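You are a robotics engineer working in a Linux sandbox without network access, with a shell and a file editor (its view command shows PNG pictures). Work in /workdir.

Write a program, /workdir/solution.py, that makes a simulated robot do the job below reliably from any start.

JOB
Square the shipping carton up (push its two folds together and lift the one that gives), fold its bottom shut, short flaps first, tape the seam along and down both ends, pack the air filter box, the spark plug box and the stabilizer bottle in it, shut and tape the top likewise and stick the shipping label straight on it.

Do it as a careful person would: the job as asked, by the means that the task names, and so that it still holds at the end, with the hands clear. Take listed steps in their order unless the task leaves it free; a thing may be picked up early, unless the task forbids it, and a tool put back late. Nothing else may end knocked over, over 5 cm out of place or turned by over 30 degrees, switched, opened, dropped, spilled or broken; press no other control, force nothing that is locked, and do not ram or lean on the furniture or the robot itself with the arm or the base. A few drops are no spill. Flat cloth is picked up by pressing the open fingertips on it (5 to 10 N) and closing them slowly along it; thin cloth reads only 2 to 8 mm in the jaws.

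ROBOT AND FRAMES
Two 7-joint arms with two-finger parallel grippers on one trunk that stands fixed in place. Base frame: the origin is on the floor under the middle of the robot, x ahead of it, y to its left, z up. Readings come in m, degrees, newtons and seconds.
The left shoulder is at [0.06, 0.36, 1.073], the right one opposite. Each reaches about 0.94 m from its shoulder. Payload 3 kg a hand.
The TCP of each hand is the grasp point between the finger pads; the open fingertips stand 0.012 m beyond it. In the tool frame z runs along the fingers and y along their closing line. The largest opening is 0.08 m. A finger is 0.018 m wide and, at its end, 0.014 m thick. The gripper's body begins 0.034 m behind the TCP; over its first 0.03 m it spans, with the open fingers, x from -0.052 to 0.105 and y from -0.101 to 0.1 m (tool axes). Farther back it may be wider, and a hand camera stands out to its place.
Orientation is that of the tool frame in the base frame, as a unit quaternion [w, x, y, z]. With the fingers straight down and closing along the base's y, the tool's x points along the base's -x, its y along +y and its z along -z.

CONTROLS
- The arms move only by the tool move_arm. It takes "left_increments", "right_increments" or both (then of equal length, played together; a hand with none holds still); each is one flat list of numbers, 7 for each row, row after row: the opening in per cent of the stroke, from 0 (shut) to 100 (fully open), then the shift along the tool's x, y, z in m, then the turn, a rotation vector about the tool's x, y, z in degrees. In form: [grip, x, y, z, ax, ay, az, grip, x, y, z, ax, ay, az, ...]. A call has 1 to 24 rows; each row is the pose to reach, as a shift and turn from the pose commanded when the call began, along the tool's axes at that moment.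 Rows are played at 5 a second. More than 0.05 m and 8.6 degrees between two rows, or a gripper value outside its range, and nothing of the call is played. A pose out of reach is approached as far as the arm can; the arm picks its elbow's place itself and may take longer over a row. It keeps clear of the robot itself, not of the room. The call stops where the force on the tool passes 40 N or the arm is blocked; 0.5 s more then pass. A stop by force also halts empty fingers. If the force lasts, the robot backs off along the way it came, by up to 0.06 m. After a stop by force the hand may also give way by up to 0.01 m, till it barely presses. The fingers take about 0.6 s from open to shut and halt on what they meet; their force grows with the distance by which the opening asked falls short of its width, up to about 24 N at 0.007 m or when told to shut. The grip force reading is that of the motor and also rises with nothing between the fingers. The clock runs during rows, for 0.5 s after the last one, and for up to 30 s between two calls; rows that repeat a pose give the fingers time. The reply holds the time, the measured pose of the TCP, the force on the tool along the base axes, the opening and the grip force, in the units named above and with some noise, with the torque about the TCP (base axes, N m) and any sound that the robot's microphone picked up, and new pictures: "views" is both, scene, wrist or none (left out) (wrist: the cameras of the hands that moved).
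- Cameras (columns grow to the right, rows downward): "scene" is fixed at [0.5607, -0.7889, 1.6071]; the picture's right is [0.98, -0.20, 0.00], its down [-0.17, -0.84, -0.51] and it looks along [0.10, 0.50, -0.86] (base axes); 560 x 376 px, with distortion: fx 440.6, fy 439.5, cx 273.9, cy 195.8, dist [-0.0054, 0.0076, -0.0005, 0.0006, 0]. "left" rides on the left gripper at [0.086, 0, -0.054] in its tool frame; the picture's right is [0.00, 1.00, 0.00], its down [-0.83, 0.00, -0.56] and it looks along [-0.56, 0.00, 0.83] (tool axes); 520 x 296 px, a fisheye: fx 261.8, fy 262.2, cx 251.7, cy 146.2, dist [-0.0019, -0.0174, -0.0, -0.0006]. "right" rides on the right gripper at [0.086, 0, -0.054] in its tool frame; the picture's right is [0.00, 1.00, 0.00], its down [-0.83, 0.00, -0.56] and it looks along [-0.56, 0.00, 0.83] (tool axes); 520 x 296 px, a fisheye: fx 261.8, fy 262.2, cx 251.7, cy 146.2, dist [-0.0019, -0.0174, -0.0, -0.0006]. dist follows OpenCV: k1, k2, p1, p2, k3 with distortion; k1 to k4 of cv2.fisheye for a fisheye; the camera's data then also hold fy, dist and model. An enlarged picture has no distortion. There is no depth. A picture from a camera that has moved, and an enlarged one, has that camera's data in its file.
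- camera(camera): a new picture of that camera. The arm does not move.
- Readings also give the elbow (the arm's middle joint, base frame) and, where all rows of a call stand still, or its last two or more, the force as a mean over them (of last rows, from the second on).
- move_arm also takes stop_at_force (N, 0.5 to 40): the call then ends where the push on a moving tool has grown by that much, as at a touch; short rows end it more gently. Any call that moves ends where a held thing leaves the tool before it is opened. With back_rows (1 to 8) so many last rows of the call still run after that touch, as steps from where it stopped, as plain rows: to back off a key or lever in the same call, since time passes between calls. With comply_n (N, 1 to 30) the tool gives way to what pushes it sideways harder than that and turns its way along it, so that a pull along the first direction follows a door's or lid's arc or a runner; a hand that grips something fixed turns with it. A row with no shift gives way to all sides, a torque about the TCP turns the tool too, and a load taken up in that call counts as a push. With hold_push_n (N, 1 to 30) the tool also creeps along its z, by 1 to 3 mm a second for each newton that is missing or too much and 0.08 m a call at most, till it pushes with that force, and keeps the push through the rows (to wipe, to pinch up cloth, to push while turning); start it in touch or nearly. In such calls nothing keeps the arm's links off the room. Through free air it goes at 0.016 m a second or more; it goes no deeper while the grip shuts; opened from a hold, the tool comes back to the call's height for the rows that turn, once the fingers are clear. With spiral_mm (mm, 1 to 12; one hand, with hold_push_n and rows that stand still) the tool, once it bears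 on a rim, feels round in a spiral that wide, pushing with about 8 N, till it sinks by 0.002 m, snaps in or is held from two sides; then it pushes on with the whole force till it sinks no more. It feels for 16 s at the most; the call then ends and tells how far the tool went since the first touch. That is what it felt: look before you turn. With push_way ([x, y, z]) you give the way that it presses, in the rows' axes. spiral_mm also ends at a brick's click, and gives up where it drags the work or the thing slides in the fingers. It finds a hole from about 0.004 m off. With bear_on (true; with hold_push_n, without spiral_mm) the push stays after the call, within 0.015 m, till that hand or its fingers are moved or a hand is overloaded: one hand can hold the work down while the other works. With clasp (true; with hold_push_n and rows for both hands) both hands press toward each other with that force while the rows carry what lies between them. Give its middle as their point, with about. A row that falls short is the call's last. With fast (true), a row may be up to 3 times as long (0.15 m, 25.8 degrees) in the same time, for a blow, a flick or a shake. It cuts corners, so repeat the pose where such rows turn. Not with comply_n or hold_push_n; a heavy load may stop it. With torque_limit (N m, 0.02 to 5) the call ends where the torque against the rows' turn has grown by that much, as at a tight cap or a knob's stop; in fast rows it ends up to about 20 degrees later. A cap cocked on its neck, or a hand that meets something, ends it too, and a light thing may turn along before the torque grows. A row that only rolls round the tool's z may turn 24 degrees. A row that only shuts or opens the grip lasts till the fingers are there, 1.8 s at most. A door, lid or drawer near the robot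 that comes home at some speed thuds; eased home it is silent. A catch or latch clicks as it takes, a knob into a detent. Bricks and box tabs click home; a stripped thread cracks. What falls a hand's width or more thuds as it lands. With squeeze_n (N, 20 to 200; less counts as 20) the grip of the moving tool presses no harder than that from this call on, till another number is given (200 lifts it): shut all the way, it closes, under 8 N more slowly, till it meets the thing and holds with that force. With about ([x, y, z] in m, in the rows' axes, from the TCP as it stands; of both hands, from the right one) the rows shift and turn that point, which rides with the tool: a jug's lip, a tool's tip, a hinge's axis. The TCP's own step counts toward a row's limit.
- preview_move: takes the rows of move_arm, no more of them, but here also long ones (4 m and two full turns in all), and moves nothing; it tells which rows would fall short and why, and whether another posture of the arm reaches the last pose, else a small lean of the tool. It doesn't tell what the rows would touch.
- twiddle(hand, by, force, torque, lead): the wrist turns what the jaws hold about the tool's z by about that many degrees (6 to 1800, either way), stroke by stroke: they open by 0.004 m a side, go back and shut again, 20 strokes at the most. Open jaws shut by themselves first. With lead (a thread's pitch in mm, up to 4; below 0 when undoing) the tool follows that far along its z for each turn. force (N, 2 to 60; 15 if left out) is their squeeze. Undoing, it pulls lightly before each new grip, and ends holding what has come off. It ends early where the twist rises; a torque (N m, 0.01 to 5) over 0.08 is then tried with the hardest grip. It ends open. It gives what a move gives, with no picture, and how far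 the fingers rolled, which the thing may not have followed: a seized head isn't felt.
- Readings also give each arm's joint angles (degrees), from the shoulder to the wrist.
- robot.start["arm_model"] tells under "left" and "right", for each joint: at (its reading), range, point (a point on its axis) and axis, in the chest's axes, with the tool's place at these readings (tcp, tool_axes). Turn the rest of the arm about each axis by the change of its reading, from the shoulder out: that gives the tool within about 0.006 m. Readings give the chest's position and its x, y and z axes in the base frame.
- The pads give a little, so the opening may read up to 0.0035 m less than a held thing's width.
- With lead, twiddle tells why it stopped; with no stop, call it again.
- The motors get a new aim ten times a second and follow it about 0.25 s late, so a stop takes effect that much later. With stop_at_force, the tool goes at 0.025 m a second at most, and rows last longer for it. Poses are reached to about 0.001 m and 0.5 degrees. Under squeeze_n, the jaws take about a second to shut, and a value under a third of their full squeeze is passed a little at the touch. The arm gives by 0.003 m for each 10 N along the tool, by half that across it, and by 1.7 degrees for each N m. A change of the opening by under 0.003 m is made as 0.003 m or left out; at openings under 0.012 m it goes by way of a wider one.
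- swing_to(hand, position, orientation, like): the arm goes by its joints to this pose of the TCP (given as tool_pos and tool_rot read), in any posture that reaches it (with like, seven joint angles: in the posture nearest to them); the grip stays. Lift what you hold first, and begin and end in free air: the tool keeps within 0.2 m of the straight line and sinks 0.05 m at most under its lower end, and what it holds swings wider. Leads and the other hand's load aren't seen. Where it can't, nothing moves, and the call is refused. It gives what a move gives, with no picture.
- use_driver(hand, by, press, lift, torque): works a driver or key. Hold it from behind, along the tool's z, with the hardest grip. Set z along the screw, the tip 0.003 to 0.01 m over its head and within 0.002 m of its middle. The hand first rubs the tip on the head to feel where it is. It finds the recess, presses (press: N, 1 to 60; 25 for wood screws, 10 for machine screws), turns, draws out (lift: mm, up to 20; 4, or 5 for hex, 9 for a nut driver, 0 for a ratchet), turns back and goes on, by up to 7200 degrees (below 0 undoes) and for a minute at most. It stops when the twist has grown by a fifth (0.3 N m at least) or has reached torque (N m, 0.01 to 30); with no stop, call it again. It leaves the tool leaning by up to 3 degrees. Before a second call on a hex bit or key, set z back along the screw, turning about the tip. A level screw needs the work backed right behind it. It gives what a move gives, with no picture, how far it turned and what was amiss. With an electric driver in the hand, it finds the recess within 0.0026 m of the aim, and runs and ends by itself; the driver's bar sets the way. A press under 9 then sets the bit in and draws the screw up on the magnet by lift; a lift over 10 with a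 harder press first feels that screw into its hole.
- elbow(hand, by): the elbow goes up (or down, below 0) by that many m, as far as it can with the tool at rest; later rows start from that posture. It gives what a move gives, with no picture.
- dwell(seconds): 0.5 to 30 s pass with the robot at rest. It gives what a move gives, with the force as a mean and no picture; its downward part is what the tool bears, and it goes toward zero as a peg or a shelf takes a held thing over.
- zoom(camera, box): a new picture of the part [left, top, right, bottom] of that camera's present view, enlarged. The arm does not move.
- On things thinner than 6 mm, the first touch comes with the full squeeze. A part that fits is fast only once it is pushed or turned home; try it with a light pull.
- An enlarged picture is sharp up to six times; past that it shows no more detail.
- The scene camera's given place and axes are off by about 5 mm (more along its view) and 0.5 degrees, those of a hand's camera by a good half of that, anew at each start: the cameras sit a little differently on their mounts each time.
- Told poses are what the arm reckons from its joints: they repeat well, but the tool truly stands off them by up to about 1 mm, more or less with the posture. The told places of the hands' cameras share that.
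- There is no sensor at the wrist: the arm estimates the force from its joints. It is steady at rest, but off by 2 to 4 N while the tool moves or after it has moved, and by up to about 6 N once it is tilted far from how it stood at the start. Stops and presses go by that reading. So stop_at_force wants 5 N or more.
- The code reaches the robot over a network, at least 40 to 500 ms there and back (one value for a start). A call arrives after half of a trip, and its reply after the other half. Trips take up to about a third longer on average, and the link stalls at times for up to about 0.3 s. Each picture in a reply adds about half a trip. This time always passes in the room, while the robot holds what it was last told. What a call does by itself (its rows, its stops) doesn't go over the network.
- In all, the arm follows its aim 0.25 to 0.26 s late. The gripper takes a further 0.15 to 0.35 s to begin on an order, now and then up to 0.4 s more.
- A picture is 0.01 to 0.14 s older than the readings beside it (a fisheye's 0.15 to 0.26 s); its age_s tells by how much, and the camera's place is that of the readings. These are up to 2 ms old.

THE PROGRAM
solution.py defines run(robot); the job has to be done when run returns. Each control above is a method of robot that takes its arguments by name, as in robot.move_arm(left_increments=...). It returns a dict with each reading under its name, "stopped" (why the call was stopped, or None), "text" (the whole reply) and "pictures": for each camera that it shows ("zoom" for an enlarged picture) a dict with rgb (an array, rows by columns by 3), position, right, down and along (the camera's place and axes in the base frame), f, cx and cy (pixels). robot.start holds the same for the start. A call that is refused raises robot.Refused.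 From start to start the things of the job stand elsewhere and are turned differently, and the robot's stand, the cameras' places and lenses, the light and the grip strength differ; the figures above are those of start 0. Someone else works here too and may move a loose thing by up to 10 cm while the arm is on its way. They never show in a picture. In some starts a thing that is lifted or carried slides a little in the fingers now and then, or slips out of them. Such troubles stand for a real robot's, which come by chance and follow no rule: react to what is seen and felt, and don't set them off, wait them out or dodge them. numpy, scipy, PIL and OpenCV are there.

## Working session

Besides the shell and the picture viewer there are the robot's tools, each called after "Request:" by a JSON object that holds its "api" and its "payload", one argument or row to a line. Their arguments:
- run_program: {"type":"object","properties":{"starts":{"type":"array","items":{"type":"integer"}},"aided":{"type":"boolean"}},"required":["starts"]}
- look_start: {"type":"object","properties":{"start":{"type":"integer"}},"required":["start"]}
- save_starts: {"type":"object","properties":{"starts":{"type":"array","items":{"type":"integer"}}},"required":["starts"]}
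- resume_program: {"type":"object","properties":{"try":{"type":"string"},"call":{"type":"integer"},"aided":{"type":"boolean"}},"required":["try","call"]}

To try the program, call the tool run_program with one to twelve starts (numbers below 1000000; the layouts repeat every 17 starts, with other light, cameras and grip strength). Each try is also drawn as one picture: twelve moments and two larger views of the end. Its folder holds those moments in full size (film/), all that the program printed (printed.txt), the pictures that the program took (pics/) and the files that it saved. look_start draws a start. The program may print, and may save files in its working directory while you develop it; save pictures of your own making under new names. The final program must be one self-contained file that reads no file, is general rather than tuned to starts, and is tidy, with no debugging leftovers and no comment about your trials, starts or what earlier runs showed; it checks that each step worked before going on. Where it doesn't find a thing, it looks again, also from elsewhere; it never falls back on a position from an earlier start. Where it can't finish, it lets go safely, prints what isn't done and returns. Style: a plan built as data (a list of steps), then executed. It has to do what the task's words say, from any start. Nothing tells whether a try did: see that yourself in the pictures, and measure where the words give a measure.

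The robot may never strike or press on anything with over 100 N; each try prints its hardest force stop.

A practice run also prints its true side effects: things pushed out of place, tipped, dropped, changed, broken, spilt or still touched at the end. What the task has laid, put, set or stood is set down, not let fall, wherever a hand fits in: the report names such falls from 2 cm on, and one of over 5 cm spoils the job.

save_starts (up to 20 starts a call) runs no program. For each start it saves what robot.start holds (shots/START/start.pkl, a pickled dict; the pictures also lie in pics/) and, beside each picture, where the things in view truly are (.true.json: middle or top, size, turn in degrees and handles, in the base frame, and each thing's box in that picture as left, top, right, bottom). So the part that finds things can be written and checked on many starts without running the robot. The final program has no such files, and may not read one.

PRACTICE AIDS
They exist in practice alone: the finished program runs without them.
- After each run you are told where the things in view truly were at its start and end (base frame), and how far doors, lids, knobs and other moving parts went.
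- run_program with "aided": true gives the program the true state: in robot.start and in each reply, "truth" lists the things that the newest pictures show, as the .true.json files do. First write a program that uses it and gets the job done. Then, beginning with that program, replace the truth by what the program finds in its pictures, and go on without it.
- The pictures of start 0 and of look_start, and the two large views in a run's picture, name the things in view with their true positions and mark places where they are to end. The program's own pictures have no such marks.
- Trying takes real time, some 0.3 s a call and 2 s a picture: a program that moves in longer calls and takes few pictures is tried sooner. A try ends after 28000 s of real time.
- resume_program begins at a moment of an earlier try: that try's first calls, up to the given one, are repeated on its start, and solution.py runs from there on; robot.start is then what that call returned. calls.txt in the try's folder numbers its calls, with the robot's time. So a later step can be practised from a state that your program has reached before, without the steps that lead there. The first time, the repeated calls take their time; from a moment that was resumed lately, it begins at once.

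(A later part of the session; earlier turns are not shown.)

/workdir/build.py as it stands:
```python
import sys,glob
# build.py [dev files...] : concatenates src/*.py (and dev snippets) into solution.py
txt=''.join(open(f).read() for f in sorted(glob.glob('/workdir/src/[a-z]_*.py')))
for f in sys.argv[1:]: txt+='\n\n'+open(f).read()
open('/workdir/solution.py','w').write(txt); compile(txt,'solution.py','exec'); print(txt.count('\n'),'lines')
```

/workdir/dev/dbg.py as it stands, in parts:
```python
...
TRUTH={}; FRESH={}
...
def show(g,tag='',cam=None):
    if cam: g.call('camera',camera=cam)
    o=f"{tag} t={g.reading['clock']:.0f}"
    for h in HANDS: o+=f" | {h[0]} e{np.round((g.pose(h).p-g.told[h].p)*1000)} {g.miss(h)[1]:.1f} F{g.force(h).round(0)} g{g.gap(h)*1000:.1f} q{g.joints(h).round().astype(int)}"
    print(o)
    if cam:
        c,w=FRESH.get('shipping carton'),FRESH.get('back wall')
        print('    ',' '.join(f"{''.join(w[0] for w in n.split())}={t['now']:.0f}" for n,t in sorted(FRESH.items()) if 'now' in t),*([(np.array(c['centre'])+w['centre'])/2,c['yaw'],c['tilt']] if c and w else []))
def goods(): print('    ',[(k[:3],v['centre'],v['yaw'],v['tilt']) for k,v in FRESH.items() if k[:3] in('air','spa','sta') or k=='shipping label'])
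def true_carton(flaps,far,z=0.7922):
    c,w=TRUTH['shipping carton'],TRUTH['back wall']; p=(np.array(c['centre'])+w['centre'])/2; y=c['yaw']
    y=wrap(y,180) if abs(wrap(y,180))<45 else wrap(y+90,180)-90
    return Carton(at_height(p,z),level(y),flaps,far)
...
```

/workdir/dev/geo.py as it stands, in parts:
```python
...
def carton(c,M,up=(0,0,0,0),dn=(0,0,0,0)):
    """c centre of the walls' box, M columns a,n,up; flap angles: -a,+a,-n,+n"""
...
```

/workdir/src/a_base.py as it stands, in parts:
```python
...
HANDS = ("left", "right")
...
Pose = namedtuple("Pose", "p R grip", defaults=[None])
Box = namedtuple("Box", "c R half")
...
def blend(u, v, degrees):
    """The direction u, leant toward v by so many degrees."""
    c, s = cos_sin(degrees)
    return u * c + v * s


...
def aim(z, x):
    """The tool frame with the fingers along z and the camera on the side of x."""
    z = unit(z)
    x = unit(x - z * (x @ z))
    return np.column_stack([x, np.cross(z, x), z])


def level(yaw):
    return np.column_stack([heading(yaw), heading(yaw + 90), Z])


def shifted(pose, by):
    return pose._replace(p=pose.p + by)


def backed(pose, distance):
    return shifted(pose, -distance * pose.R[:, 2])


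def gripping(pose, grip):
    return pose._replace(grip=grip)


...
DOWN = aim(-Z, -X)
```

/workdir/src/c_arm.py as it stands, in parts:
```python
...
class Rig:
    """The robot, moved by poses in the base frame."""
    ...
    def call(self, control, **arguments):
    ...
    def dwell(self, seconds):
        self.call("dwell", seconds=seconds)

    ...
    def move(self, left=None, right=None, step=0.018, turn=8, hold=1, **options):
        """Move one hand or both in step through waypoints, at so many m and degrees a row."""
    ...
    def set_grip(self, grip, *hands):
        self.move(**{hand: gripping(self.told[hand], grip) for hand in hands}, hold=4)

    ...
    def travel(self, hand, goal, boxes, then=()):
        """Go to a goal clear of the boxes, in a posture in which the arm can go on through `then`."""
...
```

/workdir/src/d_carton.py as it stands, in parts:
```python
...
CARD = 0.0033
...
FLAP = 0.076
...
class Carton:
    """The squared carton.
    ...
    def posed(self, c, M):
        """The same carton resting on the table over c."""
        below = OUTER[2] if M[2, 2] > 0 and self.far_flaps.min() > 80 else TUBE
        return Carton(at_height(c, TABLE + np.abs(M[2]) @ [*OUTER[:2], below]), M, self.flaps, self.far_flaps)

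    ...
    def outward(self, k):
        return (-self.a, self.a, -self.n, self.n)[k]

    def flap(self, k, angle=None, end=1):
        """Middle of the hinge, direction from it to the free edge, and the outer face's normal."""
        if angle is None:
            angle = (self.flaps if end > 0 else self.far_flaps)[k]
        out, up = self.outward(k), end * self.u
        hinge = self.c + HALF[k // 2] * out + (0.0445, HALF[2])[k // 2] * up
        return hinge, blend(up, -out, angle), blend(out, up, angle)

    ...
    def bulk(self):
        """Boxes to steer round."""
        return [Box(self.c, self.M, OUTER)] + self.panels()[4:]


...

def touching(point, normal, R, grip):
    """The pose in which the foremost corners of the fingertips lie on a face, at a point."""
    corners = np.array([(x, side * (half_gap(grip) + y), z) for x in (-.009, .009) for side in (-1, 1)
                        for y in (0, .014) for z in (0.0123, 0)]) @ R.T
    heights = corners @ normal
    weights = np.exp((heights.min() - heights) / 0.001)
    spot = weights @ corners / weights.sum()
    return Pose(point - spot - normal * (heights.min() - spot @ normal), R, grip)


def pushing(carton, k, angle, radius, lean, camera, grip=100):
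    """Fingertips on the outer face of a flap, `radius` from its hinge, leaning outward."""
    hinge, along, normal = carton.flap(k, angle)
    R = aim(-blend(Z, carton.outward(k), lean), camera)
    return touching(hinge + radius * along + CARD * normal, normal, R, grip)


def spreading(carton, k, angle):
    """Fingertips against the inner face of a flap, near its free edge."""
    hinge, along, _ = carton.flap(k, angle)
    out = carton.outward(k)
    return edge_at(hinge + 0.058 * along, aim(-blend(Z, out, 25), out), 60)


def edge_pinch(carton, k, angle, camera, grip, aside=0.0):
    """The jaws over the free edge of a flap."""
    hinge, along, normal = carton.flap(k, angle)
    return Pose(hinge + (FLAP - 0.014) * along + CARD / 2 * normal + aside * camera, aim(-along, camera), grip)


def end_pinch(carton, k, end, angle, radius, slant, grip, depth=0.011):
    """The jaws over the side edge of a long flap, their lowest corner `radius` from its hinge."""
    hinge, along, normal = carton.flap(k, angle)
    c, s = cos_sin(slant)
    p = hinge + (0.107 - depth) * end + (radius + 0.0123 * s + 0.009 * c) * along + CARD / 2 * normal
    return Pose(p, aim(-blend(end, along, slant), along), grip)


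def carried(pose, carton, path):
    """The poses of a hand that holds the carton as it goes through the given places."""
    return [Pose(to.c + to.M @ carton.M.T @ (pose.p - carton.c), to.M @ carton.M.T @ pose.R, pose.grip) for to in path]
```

```bash
cd /workdir/runs; for r in 028 029 038 047 049 050; do echo "## $r"; sed -n '3,$p' $r*/solution.py; done; cat 050*/printed.txt | cut -c1-200 | grep -v '^ *$' | head -30
```

```text
## 028
def run(robot):
    b=Bot(robot); b.grip={'left':50,'right':50}
    a=rot(Z,-92)@X; n=np.cross(Z,a); c=np.array([0.656,-0.260,0.866])
    ths=np.array([-10,0,10,20,30,40,50,60,70,80,90,100,110,120,130])
    L,R=[short_path(c,a,s,ths,np.interp(ths,[0,60,135],[.062,.05,.04]),np.interp(ths,[0,135],[45,25]),-0.015) for s in(-1,1)]
    def both(f,**k): b.move(left=f(L,-1),right=f(R,1),**k)
    both(lambda W,s:[sh(W[0],s*0.04*a+0.08*Z),W[0]],hold=1,views='wrist'); b.rep('pre')
    for k0,k in((1,4),(5,7),(8,10)):
        both(lambda W,s:W[k0:k+1],step=0.01,hold=2,views='wrist'); b.rep(ths[k])
    both(lambda W,s:[sh(W[10],0.04*Z+s*0.03*a),sh(W[0],0.03*Z)],step=0.02,hold=2,views='wrist'); b.rep('free')
    both(lambda W,s:W[3:11],step=0.01)
    for k in(12,13,14):
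        both(lambda W,s:W[k],step=0.01,hold=2,views='wrist'); b.rep(ths[k])
    both(lambda W,s:[sh(W[10],0.04*Z+s*0.03*a),sh(W[0],0.03*Z)],step=0.02,hold=2,views='wrist'); b.rep('free')
    b.dwell(5); b.cam('right'); b.rep('later')
## 029
def run(robot):
    b=Bot(robot); b.grip={'left':100,'right':100}
    a=rot(Z,-91.5)@X; n=np.cross(Z,a); c=np.array([0.656,-0.259,0.866])
    ths=np.array([-10,0,10,20,30,40,50,60,70,80,90,100,110,120,130,137,144])
    L,R=[short_path(c,a,s,ths,np.interp(ths,[0,60,135],[.062,.05,.04]),np.interp(ths,[0,135],[45,25]),-0.015) for s in(-1,1)]
    def both(f,**k): b.move(left=f(L,-1),right=f(R,1),**k)
    both(lambda W,s:W[4:14],step=0.01)
    for k in(14,15,16):
        both(lambda W,s:W[k],step=0.01,hold=2,views='wrist'); b.rep(ths[k])
    b.dwell(15)
    both(lambda W,s:[W[12],sh(W[10],0.04*Z+s*0.03*a),sh(W[0],0.03*Z)],step=0.02,hold=2,views='wrist'); b.rep('free')
    ths=np.arange(0,76,5)
    L,R=[pinch_path(c,a,1,s,ths,p=10,depth=0.004) for s in(-1,1)]
    both(lambda W,s:[(W[0][0]+s*0.06*a,W[0][1],30),(W[0][0],W[0][1],30)],hold=1)
    both(lambda W,s:W[0],hold=4,views='wrist'); b.rep('pinch')
    for k0,k in((1,2),(3,4),(5,8),(9,12),(13,15)):
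        both(lambda W,s:W[k0:k+1],step=0.01,hold=2,views='wrist'); b.rep(ths[k])
## 038
def run(robot):
    b=Bot(robot); b.grip={'left':100,'right':100}
    c0=np.array([0.656,-0.259,0.866]); y0=-91.5; c1=np.array([0.70,-0.25,0.866]); y1=0
    p,R=b.cmd['left']
    b.move(left=[(p+0.08*Z+0.05*Y,R),(np.array([0.55,0.05,1.08]),DOWN)],right=[(b.cmd['right'][0]+0.1*Z,None),flap_pinch(c0,y0,-1,50,0.06)]); b.rep('above')
    b.move(right=flap_pinch(c0,y0,-1,50),step=0.02,hold=1)
    b.move(right=flap_pinch(c0,y0,-1,0),hold=4,views='both'); b.rep('pinch')
    b.move(right=flap_pinch(c0,y0,-1,0,0.004),hold=1,views='both'); b.rep('lift')
    for fs in((.1,.2,.3,.4,.5),(.6,.7,.8,.9,1)):
        b.move(right=[flap_pinch(c0+(c1-c0)*f,y0+(y1-y0)*f,-1,0,0.004) for f in fs],turn=5,hold=1,views='both'); b.rep('yaw')
    b.move(right=flap_pinch(c1,y1,-1,0),hold=1)
    b.move(right=[flap_pinch(c1,y1,-1,50)]*3+[flap_pinch(c1,y1,-1,50,0.06)],hold=1,views='both'); b.rep('free')
    a=X
    ths=[0,10,20,30,40,50,60,70,76]; rs=np.interp(ths,[0,76],[.06,.05]); lams=np.interp(ths,[0,76],[50,40])
    L=long_path(c1,a,1,ths,rs,lams,xs=1); Rr=long_path(c1,a,-1,ths,rs,lams,xs=1)
    b.move(left=[sh(L[0],0.04*Y+0.1*Z),sh(L[0],0.02*Y)],right=[sh(Rr[0],-0.04*Y+0.1*Z),sh(Rr[0],-0.02*Y)],hold=1,views='both'); b.rep('pre'); print(b.q('left'),b.q('right'))
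    for i in(1,3,5,7):
        b.move(left=L[i-1:i+2],right=Rr[i-1:i+2],step=0.008,hold=1,views='both'); b.rep(ths[i+1])
    b.move(left=sh(L[-1],0.08*Y+0.08*Z),right=sh(Rr[-1],-0.08*Y+0.08*Z),step=0.02,hold=2,views='both'); b.rep('free')
## 047
def run(robot):
    b=Bot(robot); b.grip={'left':50,'right':100}
    c=np.array([0.660,-0.249,0.7922]); a=-Y
    def P(s,ths): return short_path(c,a,s,ths,np.interp(ths,[0,60,135],[.062,.05,.04]),np.interp(ths,[0,135],[45,25]),dn=-0.015)
    L,R=P(-1,[0])[0],P(1,[0])[0]
    b.move(left=[(b.cmd['left'][0]+[0,0.1,0.08],None,100),sh(L,0.06*Y+0.1*Z),sh(L,0.015*Y)],right=[(b.cmd['right'][0],),sh(R,-0.06*Y+0.1*Z),sh(R,-0.015*Y)],hold=1); b.rep('pre'); print(b.q('left'),b.q('right'))
    up=list(np.linspace(0,112,12))
    b.move(left=P(-1,up),right=P(1,up),step=0.01,hold=1,views='wrist'); b.rep('112')
    for T in(0,0,0,15,30,60,120):
        for k in range(0,T,30): b.dwell(min(30,T))
        ths=[112,90,70,50]
        b.move(left=P(-1,ths),right=P(1,ths),step=0.02,hold=4,views='wrist'); print('T',T,b.angles())
        b.move(left=P(-1,ths[::-1]),right=P(1,ths[::-1]),step=0.02,hold=1,views='wrist'); print('   in',b.angles())
## 049
def run(robot):
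    b=Bot(robot); b.grip={'left':100,'right':100}
    c=np.array([0.660,-0.250,0.7922]); a=-Y
    def W(*L): return dict(left=[end_pinch(c,a,-1,1,th,r,30,0.012,g,out=o) for th,r,g,o in L],right=[end_pinch(c,a,1,-1,th,r,30,0.012,g,out=o) for th,r,g,o in L])
    b.move(left=(b.cmd['left'][0]+0.06*Z+0.08*Y,None),right=(b.cmd['right'][0]+0.06*Z-0.08*Y,None))
    b.move(**W((0,0.06,45,0.06),(0,0.04,45,0.04)),hold=1,views='both'); b.rep('pre'); print(b.q('left'),b.q('right'))
    b.move(**W((0,0.03,45,0.0),(0,0.001,45,0)),step=0.01,hold=1,views='both'); b.rep('low')
    b.move(**W((0,0.001,0,0)),hold=4,views='both'); b.rep('shut')
    for th in(8,16,24,32):
        b.move(**W((th,0.001,0,0)),turn=3,hold=1,views='wrist'); b.rep(th)
    b.move(**W((32,0.001,18,0)),hold=3,views='wrist'); b.rep('loose')
    b.move(**W((32,0.045,18,0)),step=0.015,hold=1,views='wrist'); b.rep('up')
    b.move(**W((32,0.045,0,0)),hold=3,views='both'); b.rep('shut')
    b.move(**W(*[(t,0.045,0,0) for t in(40,50,60,68)]),turn=5,hold=10,views='both'); b.rep('68'); print(b.q('left'),b.q('right'))
    b.move(**W(*[(t,0.045,0,0) for t in(60,50,38)]),turn=5,hold=1,views='wrist'); b.rep('38')
    b.move(**W(*[(38,0.045,40,0)]*3,(38,0.045,40,0.06)),hold=1,views='both'); b.rep('free')
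## 050
def run(robot):
    b=Bot(robot); b.grip={'left':100,'right':100}
    c=np.array([0.660,-0.250,0.7922]); a=-Y
    def W(*L): return dict(left=[end_pinch(c,a,-1,1,th,r,30,0.011,g,out=o) for th,r,g,o in L],right=[end_pinch(c,a,1,-1,th,r,30,0.011,g,out=o) for th,r,g,o in L])
    b.move(left=(b.cmd['left'][0]+0.06*Z+0.08*Y,None),right=(b.cmd['right'][0]+0.06*Z-0.08*Y,None))
    b.move(**W((0,0.06,45,0.06),(0,0.04,45,0.04)),hold=1)
    b.move(**W((0,0.03,45,0.0),(0,0.002,45,0)),step=0.01,hold=1)
    b.move(**W((0,0.002,0,0)),hold=4,views='wrist'); b.rep('shut')
    b.move(**W(*[(t,0.002,0,0) for t in(10,20,30,38)]),turn=4,hold=1,views='wrist'); b.rep(38)
    b.move(**W((46,0.002,0,0)),turn=3,hold=1,views='wrist'); b.rep(46); print(b.q('left'),b.q('right'))
    b.dwell(10)
    b.move(**W(*[(t,0.002,0,0) for t in(38,30,22)]),turn=4,hold=1,views='wrist'); b.rep(22)
    b.move(**W(*[(22,0.002,40,0)]*4,(22,0.03,40,0),(22,0.04,40,0.06)),step=0.02,hold=1,views='wrist'); b.rep('free')
    c0=c; y0=-90; c1=np.array([0.68,-0.25,0.7922]); y1=0; th=22
    b.move(left=[(b.cmd['left'][0]+0.1*Z+0.05*Y,None),(np.array([0.55,0.05,1.08]),DOWN)],right=[(b.cmd['right'][0]+0.12*Z,None),top_pinch(c0,y0,-1,th,40,back=0.06)],views='wrist'); b.rep('above'); print(b.q('right'))
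    b.move(right=[top_pinch(c0,y0,-1,th,40)]*2+[top_pinch(c0,y0,-1,th,0)]*5+[top_pinch(c0,y0,-1,th,0,0.003)],step=0.02)
    b.move(right=[top_pinch(c0+(c1-c0)*f,y0+(y1-y0)*f,-1,th,0,0.003) for f in np.linspace(0,1,11)]+[top_pinch(c1,y1,-1,th,0)],turn=5,hold=1)
    b.move(right=[top_pinch(c1,y1,-1,th,40)]*3+[top_pinch(c1,y1,-1,th,40,back=0.06)],hold=1,views='both'); b.rep('free'); print(b.q('right'))
    a=X
    ths=[15,25,30,40,50,60,70,76]; rs=np.interp(ths,[0,76],[.06,.05]); lams=np.interp(ths,[0,76],[50,40])
    L=long_path(c1,a,1,ths,rs,lams); Rr=long_path(c1,a,-1,ths,rs,lams)
    b.move(left=[sh(L[0],0.04*Y+0.1*Z),sh(L[0],0.02*Y)],right=[sh(Rr[0],-0.04*Y+0.1*Z),sh(Rr[0],-0.02*Y)],hold=1)
    for i in(1,2,3,5,7):
        b.move(left=L[i],right=Rr[i],step=0.005,hold=1,views='wrist'); b.rep(ths[i])
        if abs(b.force('left')[1])>25: break
    b.move(left=sh(L[-1],0.08*Y+0.08*Z),right=sh(Rr[-1],-0.08*Y+0.08*Z),step=0.02,hold=2,views='both'); b.rep('free')
shut t=405.0 | l [ 0.737  -0.1532  0.8593] e1/0 F[0.3 2.8 4.3] g3.3 | r [ 0.583  -0.3464  0.859 ] e1/0 F[-0.5 -1.7  2.6] g3.3
    bbf=90 btf=-0 bw=90 fbf=90 ftf=-0 lbf=90 ltf=77 lw=90 rbf=90 rtf=80 rw=90 [0.737, -0.25, 0.792] -90.0 90 bw [0.583, -0.25, 0.792]
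38 t=408.1 | l [ 0.7268 -0.1527  0.8567] e1/1 F[2.5 5.4 1.6] g3.4 | r [ 0.5935 -0.3473  0.8561] e1/1 F[-0.6 -4.3  2.5] g3.4
    bbf=90 btf=37 bw=90 fbf=90 ftf=36 lbf=90 ltf=102 lw=90 rbf=90 rtf=103 rw=90 [0.737, -0.25, 0.793] -90.0 90 bw [0.583, -0.251, 0.793]
46 t=409.5 | l [ 0.7252 -0.1521  0.8557] e2/3 F[4.3 3.5 3.4] g3.6 | r [ 0.5953 -0.3468  0.8562] e1/3 F[-3.9 -3.   4.9] g3.9
    bbf=90 btf=40 bw=90 fbf=90 ftf=41 lbf=90 ltf=106 lw=90 rbf=90 rtf=108 rw=90 [0.737, -0.249, 0.792] -89.0 90 bw [0.584, -0.251, 0.793]
[-1.3 80.6 64.9 75.  46.7 -1.  12.3] [  4.6  45.2 -24.1  97.7  58.6 103.2  71.1]
22 t=422.1 | l [ 0.7309 -0.1535  0.8589] e1/1 F[2.9 3.7 4.2] g3.3 | r [ 0.5893 -0.3465  0.8588] e1/0 F[-0.7 -1.1  5.8] g3.3
    bbf=90 btf=22 bw=90 fbf=90 ftf=22 lbf=90 ltf=90 lw=90 rbf=90 rtf=92 rw=90 [0.737, -0.251, 0.792] -90.0 90 bw [0.583, -0.251, 0.792]
free t=425.7 | l [ 0.7163 -0.0939  0.8934] e0/0 F[1.5 1.6 0.6] g32.3 | r [ 0.6042 -0.4064  0.8933] e1/0 F[1.1 0.  3. ] g32.3
    bbf=90 btf=20 bw=90 fbf=90 ftf=21 lbf=90 ltf=82 lw=90 rbf=90 rtf=82 rw=90 [0.739, -0.243, 0.792] -85.0 90 bw [0.586, -0.257, 0.792]
above t=429.6 | l [0.5506 0.0511 1.0799] e1/0 F[ 1.3  1.1 -0.7] g32.3 | r [ 0.6294 -0.2498  0.9564] e0/0 F[-0.4 -0.1  0.7] g32.3
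    bbf=90 btf=20 bw=90 fbf=90 ftf=21 ltf=82 lw=90 rbf=90 rtf=82 rw=90 [0.739, -0.243, 0.792] -85.0 90 bw [0.586, -0.257, 0.792]
[ 33.4  27.8 -27.5  98.   14.8  79.8  90.4]
free t=440.4 | l [0.5507 0.0504 1.0803] e1/0 F[ 1.9  0.2 -1. ] g32.3 | r [ 0.6802 -0.2807  0.9563] e0/0 F[ 0.6  0.1 -0.3] g31.9
    bbf=90 btf=16 bw=90 fbf=90 ftf=21 ltf=82 lw=90 rbf=90 rtf=82 rw=90 [0.686, -0.168, 0.792] -1.0 90 bw [0.684, -0.322, 0.792]
[ 31.6  24.4 -21.3 105.  -15.6  57.6  20.5]
25 t=446.6 | l [ 0.6822 -0.1776  0.8993] e4/0 F[0.8 9.1 2.7] g79.6 | r [ 0.6806 -0.3219  0.8983] e3/0 F[ 1.3 -6.   3.9] g80.0
    bbf=90 btf=22 bw=90 ftf=22 ltf=83 lw=90 rtf=82 [0.684, -0.172, 0.792] 0.0 90 bw [0.685, -0.326, 0.792]
30 t=447.6 | l [ 0.6826 -0.1798  0.8984] e7/1 F[-0.3 12.   5. ] g79.6 | r [ 0.6804 -0.3203  0.897 ] e6/0 F[ 1.1 -8.6  4.8] g80.0
    bbf=90 btf=24 bw=90 ftf=25 ltf=83 lw=90 rtf=83 [0.684, -0.172, 0.792] 0.0 90 bw [0.685, -0.326, 0.792]
40 t=449.1 | l [ 0.6817 -0.1921  0.8922] e3/1 F[0.6 5.6 1.5] g79.6 | r [ 0.6798 -0.3084  0.8911] e3/0 F[-0.8 -5.8  3.6] g80.0
    bbf=90 btf=38 bw=90 ftf=38 ltf=86 lw=90 rtf=86 [0.683, -0.172, 0.792] 0.0 90 bw [0.684, -0.326, 0.792]
60 t=450.9 | l [ 0.6822 -0.2127  0.888 ] e5/0 F[0.9 8.1 2.5] g79.5 | r [ 0.6807 -0.2871  0.8873] e4/0 F[ 0.3 -8.4  5.2] g80.0
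    btf=57 bw=90 fbf=90 ftf=56 ltf=88 lw=90 rtf=88 [0.684, -0.172, 0.792] 0.0 90 bw [0.685, -0.326, 0.792]
76 t=452.3 | l [ 0.682  -0.2198  0.8765] e4/0 F[3.7 5.  4.9] g79.3 | r [ 0.6803 -0.28    0.8755] e3/0 F[ 1.6 -4.7  7.2] g80.0
    btf=72 bw=90 ftf=71 ltf=88 lw=90 rtf=89 [0.684, -0.173, 0.792] 0.0 90 bw [0.685, -0.326, 0.792]
free t=454.6 | l [ 0.6803 -0.1414  0.9529] e1/0 F[1.1 2.2 1.4] g79.6 | r [ 0.68   -0.3579  0.9527] e1/0 F[0.3 1.1 1.3] g80.0
    btf=34 bw=90 ftf=34 ltf=85 lw=90 rtf=85 [0.684, -0.172, 0.792] 0.0 90 bw [0.684, -0.326, 0.792]
```

```bash
cd /workdir; python3 - <<'E'
s=open('src/d_carton.py').read()
s=s.replace('''def edge_pinch(carton, k, angle, camera, grip, aside=0.0):
    """The jaws over the free edge of a flap."""
    hinge, along, normal = carton.flap(k, angle)
    return Pose(hinge + (FLAP - 0.014) * along + CARD / 2 * normal + aside * camera, aim(-along, camera), grip)
''','''def edge_pinch(carton, k, angle, grip, aside=0.0, slant=0):
    """The jaws over the free edge of a long flap, the camera toward -a and slanted that way."""
    hinge, along, normal = carton.flap(k, angle)
    p = hinge + (FLAP - 0.014) * along + CARD / 2 * normal + aside * carton.a
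    return Pose(p, aim(-blend(along, -carton.a, slant), -carton.a), grip)
''')
open('src/d_carton.py','w').write(s)
E
cat > /tmp/e.py <<'E'
fixed=[Box(np.array([0.889,0.025,0.7775]),level(-108),np.array([.06,.06,.04]))]
PARK={'left':Pose(np.array([0.5,0.2,1.08]),DOWN,100),'right':Pose(np.array([0.5,-0.5,1.08]),DOWN,100)}
def both(g,K,paths):
    for h in('right','left'): g.travel(h,paths[h][0],K.bulk()+fixed,paths[h][1:])
def see(g,fl):
    g.call('camera',camera='right'); g.call('camera',camera='left'); K=true_carton(fl,(90,)*4); return K
def turn(g,K,k,c,yaw):
    th=K.flaps[k]; P=edge_pinch(K,k,th,0)
    path=carried(P,K,[K.posed(K.c+(c-K.c)*f,level(K.yaw+(yaw-K.yaw)*f)) for f in np.linspace(0,1,11)])
    g.travel('left',PARK['left'],K.bulk()+fixed)
    g.travel('right',backed(gripping(P,50),0.045),K.bulk()+fixed,path); g.move(right=gripping(P,50)); g.set_grip(0,'right')
    g.move(right=[shifted(p,0.002*Z) for p in path]+[path[-1]],turn=6); g.set_grip(40,'right'); g.move(right=backed(g.told['right'],0.05)); show(g,'turned','right')
def run(robot):
    g=Rig(robot); K=Carton([0.67,-0.26,0.7922],level(0),(-43,-43,-47,-47),(90,)*4)
    def W(ths,gr): return dict(left=[edge_pinch(K,3,t,gr,-0.06,20) for t in ths],right=[edge_pinch(K,2,t,gr,0.06,0) for t in ths])
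    w=W([-47,5],50); both(g,K,{h:[backed(w[h][0],0.045)]+w[h] for h in HANDS})
    g.move(**W([-47],50)); g.set_grip(0,*HANDS); show(g,'pinched','scene')
    g.move(**W(np.linspace(-47,-10,6),0),turn=5); show(g,'-10','scene')
    g.move(**W([4],0),turn=5,hold=5); show(g,'raised','scene')
    g.move(**W([-12],0),turn=5); g.set_grip(50,*HANDS); show(g,'open','scene')
    g.move(**{h:backed(g.told[h],0.05) for h in HANDS}); show(g,'free','right')
    K=see(g,(-43,-43,TRUTH['back top flap']['now'],TRUTH['front top flap']['now']))
    turn(g,K,2,np.array([0.66,-0.25,0]),-90)
    K=see(g,K.flaps); print(K.c,K.yaw)
    def S(ths): return {h:[shifted(pushing(K,k,t,np.interp(t,[0,60,135],[.062,.05,.04]),np.interp(t,[-45,0,135],[62,45,25]),-K.n),-0.015*K.n) for t in ths] for k,h in enumerate(HANDS)}
    w=S([-50,0,60,128]); both(g,K,{h:[shifted(w[h][0],0.03*K.outward(k))]+w[h] for k,h in enumerate(HANDS)})
    g.move(**S([-50,-35,-20]),step=0.01); show(g,'-20','right')
    g.move(**S([-10,0,15]),step=0.01); show(g,'15','right')
    g.move(**S(np.linspace(30,128,9)),step=0.01); show(g,'128','right'); g.dwell(12)
    w=S([115,100,80,60,30]); g.move(**{h:w[h]+[shifted(w[h][-1],0.04*Z+0.03*K.outward(k))] for k,h in enumerate(HANDS)}); show(g,'free','right')
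    K=see(g,(78,78,TRUTH['back top flap']['now'],TRUTH['front top flap']['now'])); print(K.c,K.yaw,K.flaps)
    t0=K.flaps[2:].mean()
    def E(*L): return dict(left=[shifted(end_pinch(K,3,-K.a,t,r,30,gr),-o*K.a) for t,r,gr,o in L],right=[shifted(end_pinch(K,2,K.a,t,r,30,gr),o*K.a) for t,r,gr,o in L])
    both(g,K,E((t0,0.04,45,0.045),(t0,0.0025,45,0),(42,0.0025,45,0)))
    g.move(**E((t0,0.03,45,0),(t0,0.0025,45,0)),step=0.01); g.set_grip(0,*HANDS); show(g,'low','right')
    g.move(**E(*[(t,0.0025,0,0) for t in np.linspace(t0,43,6)]),turn=4); show(g,'43','right'); g.dwell(12)
    g.move(**E((32,0.0025,0,0),(23,0.0025,0,0)),turn=4); g.set_grip(40,*HANDS)
    g.move(**E((23,0.03,40,0),(23,0.04,40,0.05))); show(g,'free','right')
    K=see(g,(82,82,21,21)); turn(g,K,3,np.array([0.68,-0.25,0]),0); K=see(g,K.flaps)
    def L(ths): return {h:[pushing(K,k,t,np.interp(t,[0,76],[.06,.05]),np.interp(t,[0,76],[50,40]),K.outward(k)) for t in ths] for k,h in((3,'left'),(2,'right'))}
    both(g,K,L([0,40,76]))
    for t in(20,27,34,45,60,76): g.move(**L([t]),step=0.006); show(g,t)
    g.dwell(5); w=L([60,40,25]); g.move(**{h:w[h]+[shifted(w[h][-1],0.04*Z+0.04*K.outward(k))] for k,h in((3,'left'),(2,'right'))}); show(g,'free','right'); goods()
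E
python3 build.py dev/dbg.py /tmp/e.py
```

```text
623 lines
```

Request:
{"api": "resume_program", "payload": {
  "try": "055_start14",
  "call": 226,
  "aided": true
}}

```text
start 14: the program crashed; ended at 578 s after 36 calls; force stops 1, the hardest at 51 N; side effects: pk carton left top is still touched; pk carton right top is still touched; picture: runs/056_start14/film.png
truly, at the start (base frame, m): shipping carton middle [0.665, -0.193, 0.742], turned -93.0 degrees; air filter box middle [0.626, 0.103, 0.756], turned 55.0 degrees; shipping carton inside top [0.62, -0.191, 0.818], turned -93.0 degrees; spark plug box middle [0.751, 0.049, 0.753], turned 20.0 degrees; stabilizer bottle middle [0.834, 0.151, 0.779], turned 73.0 degrees; shipping label middle [0.865, 0.033, 0.815], turned -108.0 degrees; shipping carton back bottom flap middle [0.568, -0.338, 0.751], turned to 0.0 degrees (shut 90.0, open 0.0); shipping carton front bottom flap middle [0.576, -0.189, 0.742], turned to 0.0 degrees (shut 90.0, open 0.0); shipping carton left bottom flap middle [0.581, -0.154, 0.748], turned to 0.0 degrees (shut 90.0, open 0.0); shipping carton back wall middle [0.657, -0.343, 0.751], turned to 178.0 degrees (shut 90.0, open 0.0); shipping carton right bottom flap middle [0.571, -0.374, 0.744], turned to -0.0 degrees (shut 90.0, open 0.0); shipping carton left wall middle [0.666, -0.158, 0.748], turned to 2.0 degrees (shut 90.0, open 0.0); shipping carton right wall middle [0.655, -0.378, 0.744], turned to 2.0 degrees (shut 90.0, open 0.0); shipping carton back top flap middle [0.746, -0.347, 0.751], turned to 0.0 degrees (shut 90.0, open 0.0); shipping carton front top flap middle [0.753, -0.198, 0.742], turned to 0.0 degrees (shut 90.0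, open 0.0); shipping carton left top flap middle [0.751, -0.162, 0.748], turned to 0.0 degrees (shut 90.0, open 0.0)
truly, at the end (base frame, m): shipping carton middle [0.741, -0.255, 0.792], turned -91.0 degrees; air filter box middle [0.654, -0.215, 0.763], turned -1.0 degrees; spark plug box middle [0.652, -0.305, 0.76], turned 180.0 degrees; stabilizer bottle middle [0.653, -0.263, 0.783], turned -128.0 degrees; shipping label middle [0.865, 0.033, 0.815], turned -108.0 degrees; shipping carton left top flap middle [0.665, -0.172, 0.863], turned to 51.5 degrees (shut 90.0, open 0.0); shipping carton right top flap middle [0.663, -0.336, 0.862], turned to 52.3 degrees (shut 90.0, open 0.0); shipping carton back top flap middle [0.578, -0.253, 0.88], turned to -14.2 degrees (shut 90.0, open 0.0); shipping carton front top flap middle [0.752, -0.255, 0.88], turned to -17.1 degrees (shut 90.0, open 0.0); shipping carton left wall middle [0.666, -0.142, 0.792], turned to 89.9 degrees (shut 90.0, open 0.0); shipping carton right wall middle [0.663, -0.366, 0.792], turned to 89.9 degrees (shut 90.0, open 0.0); shipping carton back wall middle [0.587, -0.253, 0.792], turned to 90.1 degrees (shut 90.0, open 0.0); shipping carton left bottom flap middle [0.665, -0.18, 0.745], turned to 89.8 degrees (shut 90.0, open 0.0); shipping carton right bottom flap middle [0.663, -0.328, 0.746], turned to 89.8 degrees (shut 90.0, open 0.0); shipping carton back bottom flap middle [0.626, -0.253, 0.742], turned to 90.1 degrees (shut 90.0, open 0.0); shipping carton front bottom flap middle [0.703, -0.254, 0.742], turned to 90.1 degrees (shut 90.0, open 0.0)
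truly, parts that move: shipping carton back bottom flap turns from 90 (shut) to 0 (open) degrees: 0 at the start, 0 to 90.2 on the way, 90.1 at the end; shipping carton front bottom flap turns from 90 (shut) to 0 (open) degrees: 0 at the start, 0 to 90.2 on the way, 90.1 at the end; shipping carton left bottom flap turns from 90 (shut) to 0 (open) degrees: 0 at the start, 0 to 89.9 on the way, 89.8 at the end; shipping carton back wall turns from 90 (shut) to 0 (open) degrees: 178 at the start, 90.1 to 178 on the way, 90.1 at the end; shipping carton right bottom flap turns from 90 (shut) to 0 (open) degrees: -0 at the start, -0 to 89.9 on the way, 89.8 at the end; shipping carton left wall turns from 90 (shut) to 0 (open) degrees: 2 at the start, 2 to 89.9 on the way, 89.9 at the end; shipping carton right wall turns from 90 (shut) to 0 (open) degrees: 2 at the start, 2 to 89.9 on the way, 89.9 at the end; shipping carton back top flap turns from 90 (shut) to 0 (open) degrees: 0 at the start, -47.5 to 3.7 on the way, -14.2 at the end
1 F[0. 0. 1.] g40.4 q[ -3  32   2  98  14  51 -11]
     btf=-14 bw=90 fbf=90 ftf=-17 lbf=90 ltf=-43 lw=90 rbf=90 rtf=-43 rw=90 [ 0.67   -0.2595  0.792 ] 0.0 90
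free t=540 | l e[-0.  7. -2.] 3.6 F[ 1.  2. -1.] g40.4 q[ 64  34 -22 101  17  23  37] | r e[-1.  0. -0.] 0.1 F[ 1. -0.  0.] g40.4 q[ -4  28   1  97  14  56 -10]
     bbf=90 btf=-14 bw=90 fbf=90 ftf=-17 lbf=90 ltf=-43 lw=90 rtf=-43 rw=90 [ 0.67   -0.2595  0.792 ] 0.0 90
turned t=560 | l e[ 0.  0. -0.] 0.3 F[-1.  1.  0.] g80.0 q[ 53 -16 -31 132  -9  62  27] | r e[-0.  0. -0.] 0.2 F[1. 0. 1.] g32.3 q[ 26  -1 -13 144  -8  23 109]
     bbf=90 btf=-14 bw=90 ftf=-17 lbf=90 ltf=-42 lw=90 rbf=90 rtf=-43 rw=90 [ 0.66   -0.2485  0.792 ] -90.0 90
[ 0.66   -0.2485  0.7922] -90.0
-20 t=572 | l e[ 0.  1. -1.] 0.4 F[ 0.  3. -1.] g79.8 q[ 46  44 -21  96  91  54 -34] | r e[-0.  0.  0.] 0.1 F[ 1. -1.  1.] g79.6 q[  1  39 -24 103  63  82 -56]
     btf=-14 bw=90 fbf=90 ftf=-17 lbf=90 ltf=-22 lw=90 rbf=90 rtf=-21 rw=90 [ 0.6595 -0.2485  0.793 ] -90.0 90
15 t=573 | l e[ 0.  1. -0.] 0.4 F[2. 3. 2.] g80.0 q[ 52  46 -23  91  81  49 -21] | r e[-0.  1.  0.] 0.2 F[ 1. -2.  2.] g80.0 q[  8  33 -25 109  60  71 -51]
     bbf=90 btf=-14 bw=90 fbf=90 ftf=-17 lbf=90 ltf=14 lw=90 rbf=90 rtf=18 rw=90 [ 0.659  -0.2495  0.792 ] -90.0 90
   STOP stopped in row 4 (left hand): the force on the tool passed its limit at 51 N (the readings are from after the stop) (hand on the other arm); the commanded pose is now the measured one 578.0
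Traceback (most recent call last):
  File "solution.py", line 609, in run
    g.move(**S(np.linspace(30,128,9)),step=0.01); show(g,'128','right'); g.dwell(12)
    ~~~~~~^^^^^^^^^^^^^^^^^^^^^^^^^^^^^^^^^^^^^^
  File "solution.py", line 349, in move
    return self.play({hand: r[1:] + r[-1:] * hold for hand, r in rows.items()}, **options)
           ~~~~~~~~~^^^^^^^^^^^^^^^^^^^^^^^^^^^^^^^^^^^^^^^^^^^^^^^^^^^^^^^^^^^^^^^^^^^^^^
  File "solution.py", line 335, in play
    raise Trouble(f"the {' and '.join(short)} arm stopped short ({stopped or 'out of reach'})")
<run_path>.Trouble: the left and right arm stopped short (stopped in row 4 (left hand): the force on the tool passed its limit at 51 N (the readings are from after the stop) (hand on the other arm); the commanded pose is now the measured one)
```

```bash
cd /workdir; head -14 runs/056_start14/printed.txt | cut -c1-220; sed -n '226,270p' runs/056_start14/calls.txt | tr '\n' ';'
```

```text
pinched t=531 | l e[-0.  0.  0.] 0.1 F[1. 1. 2.] g3.3 q[  3  53  49 107  29 -13   0] | r e[ 0.  1. -0.] 0.1 F[0. 1. 4.] g3.3 q[-18  42   6  89  45  69 -37]
     btf=-48 bw=90 fbf=90 ftf=-47 lbf=90 ltf=-43 lw=90 rbf=90 rtf=-43 rw=90 [ 0.67   -0.2595  0.792 ] 0.0 90
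-10 t=534 | l e[-0.  1. -0.] 0.3 F[2. 1. 0.] g3.3 q[ 64  43 -23  91  14  28  41] | r e[-0.  0. -1.] 0.2 F[ 0. -1. -1.] g3.4 q[  4  32  -6  98  17  51 -12]
     btf=-10 bw=90 fbf=90 ftf=-10 lbf=90 ltf=-43 lw=90 rbf=90 rtf=-43 rw=90 [ 0.67   -0.259   0.7925] 0.0 90
raised t=535 | l e[-0.  5. -0.] 3.7 F[1. 2. 0.] g3.3 q[ 68  48 -28  82   7  41  46] | r e[ 0.  0. -1.] 0.2 F[ 1. -0. -0.] g3.4 q[ 8 32 -6 98 -1 50  4]
     btf=4 bw=90 fbf=90 ftf=-0 lbf=90 ltf=-43 lw=90 rbf=90 rtf=-43 rw=90 [ 0.6705 -0.2595  0.793 ] 0.0 90
open t=539 | l e[-0.  4. -2.] 3.6 F[ 2.  1. -0.] g40.4 q[ 61  41 -19  95  19  21  36] | r e[ 0.  1. -1.] 0.1 F[0. 0. 1.] g40.4 q[ -3  32   2  98  14  51 -11]
     btf=-14 bw=90 fbf=90 ftf=-17 lbf=90 ltf=-43 lw=90 rbf=90 rtf=-43 rw=90 [ 0.67   -0.2595  0.792 ] 0.0 90
free t=540 | l e[-0.  7. -2.] 3.6 F[ 1.  2. -1.] g40.4 q[ 64  34 -22 101  17  23  37] | r e[-1.  0. -0.] 0.1 F[ 1. -0.  0.] g40.4 q[ -4  28   1  97  14  56 -10]
     bbf=90 btf=-14 bw=90 fbf=90 ftf=-17 lbf=90 ltf=-43 lw=90 rtf=-43 rw=90 [ 0.67   -0.2595  0.792 ] 0.0 90
turned t=560 | l e[ 0.  0. -0.] 0.3 F[-1.  1.  0.] g80.0 q[ 53 -16 -31 132  -9  62  27] | r e[-0.  0. -0.] 0.2 F[1. 0. 1.] g32.3 q[ 26  -1 -13 144  -8  23 109]
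     bbf=90 btf=-14 bw=90 ftf=-17 lbf=90 ltf=-42 lw=90 rbf=90 rtf=-43 rw=90 [ 0.66   -0.2485  0.792 ] -90.0 90
[ 0.66   -0.2485  0.7922] -90.0
-20 t=572 | l e[ 0.  1. -1.] 0.4 F[ 0.  3. -1.] g79.8 q[ 46  44 -21  96  91  54 -34] | r e[-0.  0.  0.] 0.1 F[ 1. -1.  1.] g79.6 q[  1  39 -24 103  63  82 -56]
226 515.3 s move_arm;227 519.1 s move_arm;228 522.7 s move_arm;229 527.4 s move_arm;230 528.8 s move_arm;231 530.8 s move_arm;232 530.8 s camera;233 533.9 s move_arm;234 533.9 s camera;235 535.4 s move_arm;236 535.5 s camera;237 537.1 s move_arm;238 539.1 s move_arm;239 539.1 s camera;240 540.5 s move_arm;241 540.6 s camera;242 540.7 s camera;243 540.8 s camera;244 544.6 s move_arm;245 545.8 s move_arm;246 548.0 s move_arm;247 549.3 s move_arm;248 551.4 s move_arm;249 556.5 s move_arm;250 558.5 s move_arm;251 559.8 s move_arm;252 559.9 s camera;253 560.0 s camera;254 560.1 s camera;255 565.5 s move_arm;256 569.3 s move_arm;257 571.5 s move_arm;258 571.5 s camera;259 573.3 s move_arm;260 573.4 s camera;261 576.6 s move_arm;262 578.0 s move_arm;
```

```bash
cd /workdir; python3 - <<'E'
s=open('src/d_carton.py').read()
a=s.index('def touching'); b=s.index('def spreading')
s=s[:a]+'''def pushing(carton, k, angle, radius, lean, camera):
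    """The open hand leaning outward, its inmost fingertip corners on a flap's outer face."""
    hinge, along, normal = carton.flap(k, angle)
    out = carton.outward(k)
    R = aim(-blend(Z, out, lean), camera)
    corners = np.array([(x, side * y, z) for side in (-1, 1) if side * R[:, 1] @ out < 0.1
                        for x in (-.009, .009) for y in (0.04, 0.054) for z in (0.0123, 0)]) @ R.T
    heights = corners @ normal
    weights = np.exp((heights.min() - heights) / 0.001)
    spot = weights @ corners / weights.sum()
    return Pose(hinge + radius * along - spot + (CARD + spot @ normal - heights.min()) * normal, R, 100)


'''+s[b:]
open('src/d_carton.py','w').write(s)
e=open('/tmp/e.py').read()
a=e.index("    def W(ths,gr)"); b=e.index("    def S(ths)")
e=e[:a]+"    K=Carton([0.66,-0.2485,0.7922],level(-90),(-43,-43,-14,-17),(90,)*4)\n"+e[b:]
e=e.replace("    w=S([-50,0,60,128]); both(g,K,{h:[shifted(w[h][0],0.03*K.outward(k))]+w[h] for k,h in enumerate(HANDS)})\n","")
open('/tmp/e.py','w').write(e)
E
python3 build.py dev/dbg.py /tmp/e.py
```

```text
609 lines
```

Request:
{"api": "resume_program", "payload": {
  "try": "056_start14",
  "call": 256,
  "aided": true
}}

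```text
start 14: the program crashed; ended at 640 s after 29 calls; force stops 1, the hardest at 51 N; side effects: none; picture: runs/057_start14/film.png
truly, at the start (base frame, m): shipping carton middle [0.665, -0.193, 0.742], turned -93.0 degrees; air filter box middle [0.626, 0.103, 0.756], turned 55.0 degrees; shipping carton inside top [0.62, -0.191, 0.818], turned -93.0 degrees; spark plug box middle [0.751, 0.049, 0.753], turned 20.0 degrees; stabilizer bottle middle [0.834, 0.151, 0.779], turned 73.0 degrees; shipping label middle [0.865, 0.033, 0.815], turned -108.0 degrees; shipping carton back bottom flap middle [0.568, -0.338, 0.751], turned to 0.0 degrees (shut 90.0, open 0.0); shipping carton front bottom flap middle [0.576, -0.189, 0.742], turned to 0.0 degrees (shut 90.0, open 0.0); shipping carton left bottom flap middle [0.581, -0.154, 0.748], turned to 0.0 degrees (shut 90.0, open 0.0); shipping carton back wall middle [0.657, -0.343, 0.751], turned to 178.0 degrees (shut 90.0, open 0.0); shipping carton right bottom flap middle [0.571, -0.374, 0.744], turned to -0.0 degrees (shut 90.0, open 0.0); shipping carton left wall middle [0.666, -0.158, 0.748], turned to 2.0 degrees (shut 90.0, open 0.0); shipping carton right wall middle [0.655, -0.378, 0.744], turned to 2.0 degrees (shut 90.0, open 0.0); shipping carton back top flap middle [0.746, -0.347, 0.751], turned to 0.0 degrees (shut 90.0, open 0.0); shipping carton front top flap middle [0.753, -0.198, 0.742], turned to 0.0 degrees (shut 90.0, open 0.0); shipping carton left top flap middle [0.751, -0.162, 0.748], turned to 0.0 degrees (shut 90.0, open 0.0)
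truly, at the end (base frame, m): shipping carton middle [0.74, -0.238, 0.792], turned -86.0 degrees; air filter box middle [0.651, -0.207, 0.763], turned 5.0 degrees; spark plug box middle [0.657, -0.296, 0.76], turned -176.0 degrees; stabilizer bottle middle [0.656, -0.255, 0.783], turned -121.0 degrees; shipping label middle [0.865, 0.033, 0.815], turned -108.0 degrees; shipping carton front top flap middle [0.742, -0.238, 0.881], turned to -2.0 degrees (shut 90.0, open 0.0); shipping carton right top flap middle [0.67, -0.319, 0.849], turned to 75.2 degrees (shut 90.0, open 0.0); shipping carton left top flap middle [0.658, -0.17, 0.849], turned to 75.2 degrees (shut 90.0, open 0.0); shipping carton back top flap middle [0.591, -0.25, 0.881], turned to 5.1 degrees (shut 90.0, open 0.0); shipping carton right wall middle [0.673, -0.356, 0.792], turned to 89.9 degrees (shut 90.0, open 0.0); shipping carton left wall middle [0.655, -0.133, 0.792], turned to 89.9 degrees (shut 90.0, open 0.0); shipping carton front bottom flap middle [0.702, -0.241, 0.742], turned to 90.0 degrees (shut 90.0, open 0.0); shipping carton back wall middle [0.587, -0.251, 0.792], turned to 90.1 degrees (shut 90.0, open 0.0); shipping carton right bottom flap middle [0.67, -0.318, 0.745], turned to 89.7 degrees (shut 90.0, open 0.0); shipping carton left bottom flap middle [0.658, -0.171, 0.745], turned to 89.7 degrees (shut 90.0, open 0.0); shipping carton back bottom flap middle [0.625, -0.248, 0.742], turned to 90.0 degrees (shut 90.0, open 0.0)
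truly, parts that move: shipping carton back bottom flap turns from 90 (shut) to 0 (open) degrees: 0 at the start, 0 to 90.2 on the way, 90 at the end; shipping carton front bottom flap turns from 90 (shut) to 0 (open) degrees: 0 at the start, 0 to 90.1 on the way, 90 at the end; shipping carton left bottom flap turns from 90 (shut) to 0 (open) degrees: 0 at the start, 0 to 89.9 on the way, 89.7 at the end; shipping carton back wall turns from 90 (shut) to 0 (open) degrees: 178 at the start, 90.1 to 178 on the way, 90.1 at the end; shipping carton right bottom flap turns from 90 (shut) to 0 (open) degrees: -0 at the start, -0 to 89.9 on the way, 89.7 at the end; shipping carton left wall turns from 90 (shut) to 0 (open) degrees: 2 at the start, 2 to 89.9 on the way, 89.9 at the end; shipping carton right wall turns from 90 (shut) to 0 (open) degrees: 2 at the start, 2 to 89.9 on the way, 89.9 at the end; shipping carton back top flap turns from 90 (shut) to 0 (open) degrees: 0 at the start, -47.5 to 39.7 on the way, 5.1 at the end
8.  -14.1 -16.9]
low t=606 | l e[ 0. -0.  0.] 0.3 F[-1.  1.  2.] g3.3 q[ 35  76 -18  41  86  67  90] | r e[-1.  0.  0.] 0.1 F[2. 0. 4.] g3.3 q[ 11  29 -27 125  78  78  11]
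     bbf=90 btf=-16 bw=90 fbf=90 ftf=-16 lbf=90 ltf=76 lw=90 rbf=90 rtf=76 rw=90 [ 0.66   -0.2485  0.792 ] -90.0 90
43 t=610 | l e[ 1.  1. -1.] 2.0 F[4. 3. 0.] g3.4 q[ 45  59 -15  73 120  40   9] | r e[-0. -1.  0.] 2.4 F[-2. -1.  3.] g3.4 q[  7  46 -27  99  61 104  68]
     bbf=90 btf=40 bw=90 fbf=90 ftf=40 lbf=90 ltf=107 lw=90 rbf=90 rtf=106 rw=90 [ 0.66   -0.2485  0.7925] -90.0 90
free t=628 | l e[1. 0. 0.] 0.2 F[1. 2. 0.] g32.3 q[ 43  50 -18  83 104  49  34] | r e[ 0. -1. -0.] 0.5 F[2. 0. 3.] g32.4 q[  4  39 -29 102  61 100  54]
     btf=5 bw=90 fbf=90 ftf=5 lbf=90 ltf=75 lw=90 rbf=90 rtf=75 rw=90 [ 0.6635 -0.245   0.792 ] -86.0 90
   STOP stopped in row 1 (right hand): the force on the tool passed its limit at 51 N (the readings are from after the stop); the commanded pose is now the measured one 639.8
Traceback (most recent call last):
  File "solution.py", line 605, in run
    K=see(g,(82,82,21,21)); turn(g,K,3,np.array([0.68,-0.25,0]),0); K=see(g,K.flaps)
                            ~~~~^^^^^^^^^^^^^^^^^^^^^^^^^^^^^^^^^^
  File "solution.py", line 587, in turn
    g.travel('right',backed(gripping(P,50),0.045),K.bulk()+fixed,path); g.move(right=gripping(P,50)); g.set_grip(0,'right')
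                                                                                                      ~~~~~~~~~~^^^^^^^^^^^
  File "solution.py", line 352, in set_grip
    self.move(**{hand: gripping(self.told[hand], grip) for hand in hands}, hold=4)
    ~~~~~~~~~^^^^^^^^^^^^^^^^^^^^^^^^^^^^^^^^^^^^^^^^^^^^^^^^^^^^^^^^^^^^^^^^^^^^^
  File "solution.py", line 349, in move
    return self.play({hand: r[1:] + r[-1:] * hold for hand, r in rows.items()}, **options)
           ~~~~~~~~~^^^^^^^^^^^^^^^^^^^^^^^^^^^^^^^^^^^^^^^^^^^^^^^^^^^^^^^^^^^^^^^^^^^^^^
  File "solution.py", line 335, in play
    raise Trouble(f"the {' and '.join(short)} arm stopped short ({stopped or 'out of reach'})")
<run_path>.Trouble: the right arm stopped short (stopped in row 1 (right hand): the force on the tool passed its limit at 51 N (the readings are from after the stop); the commanded pose is now the measured one)
```

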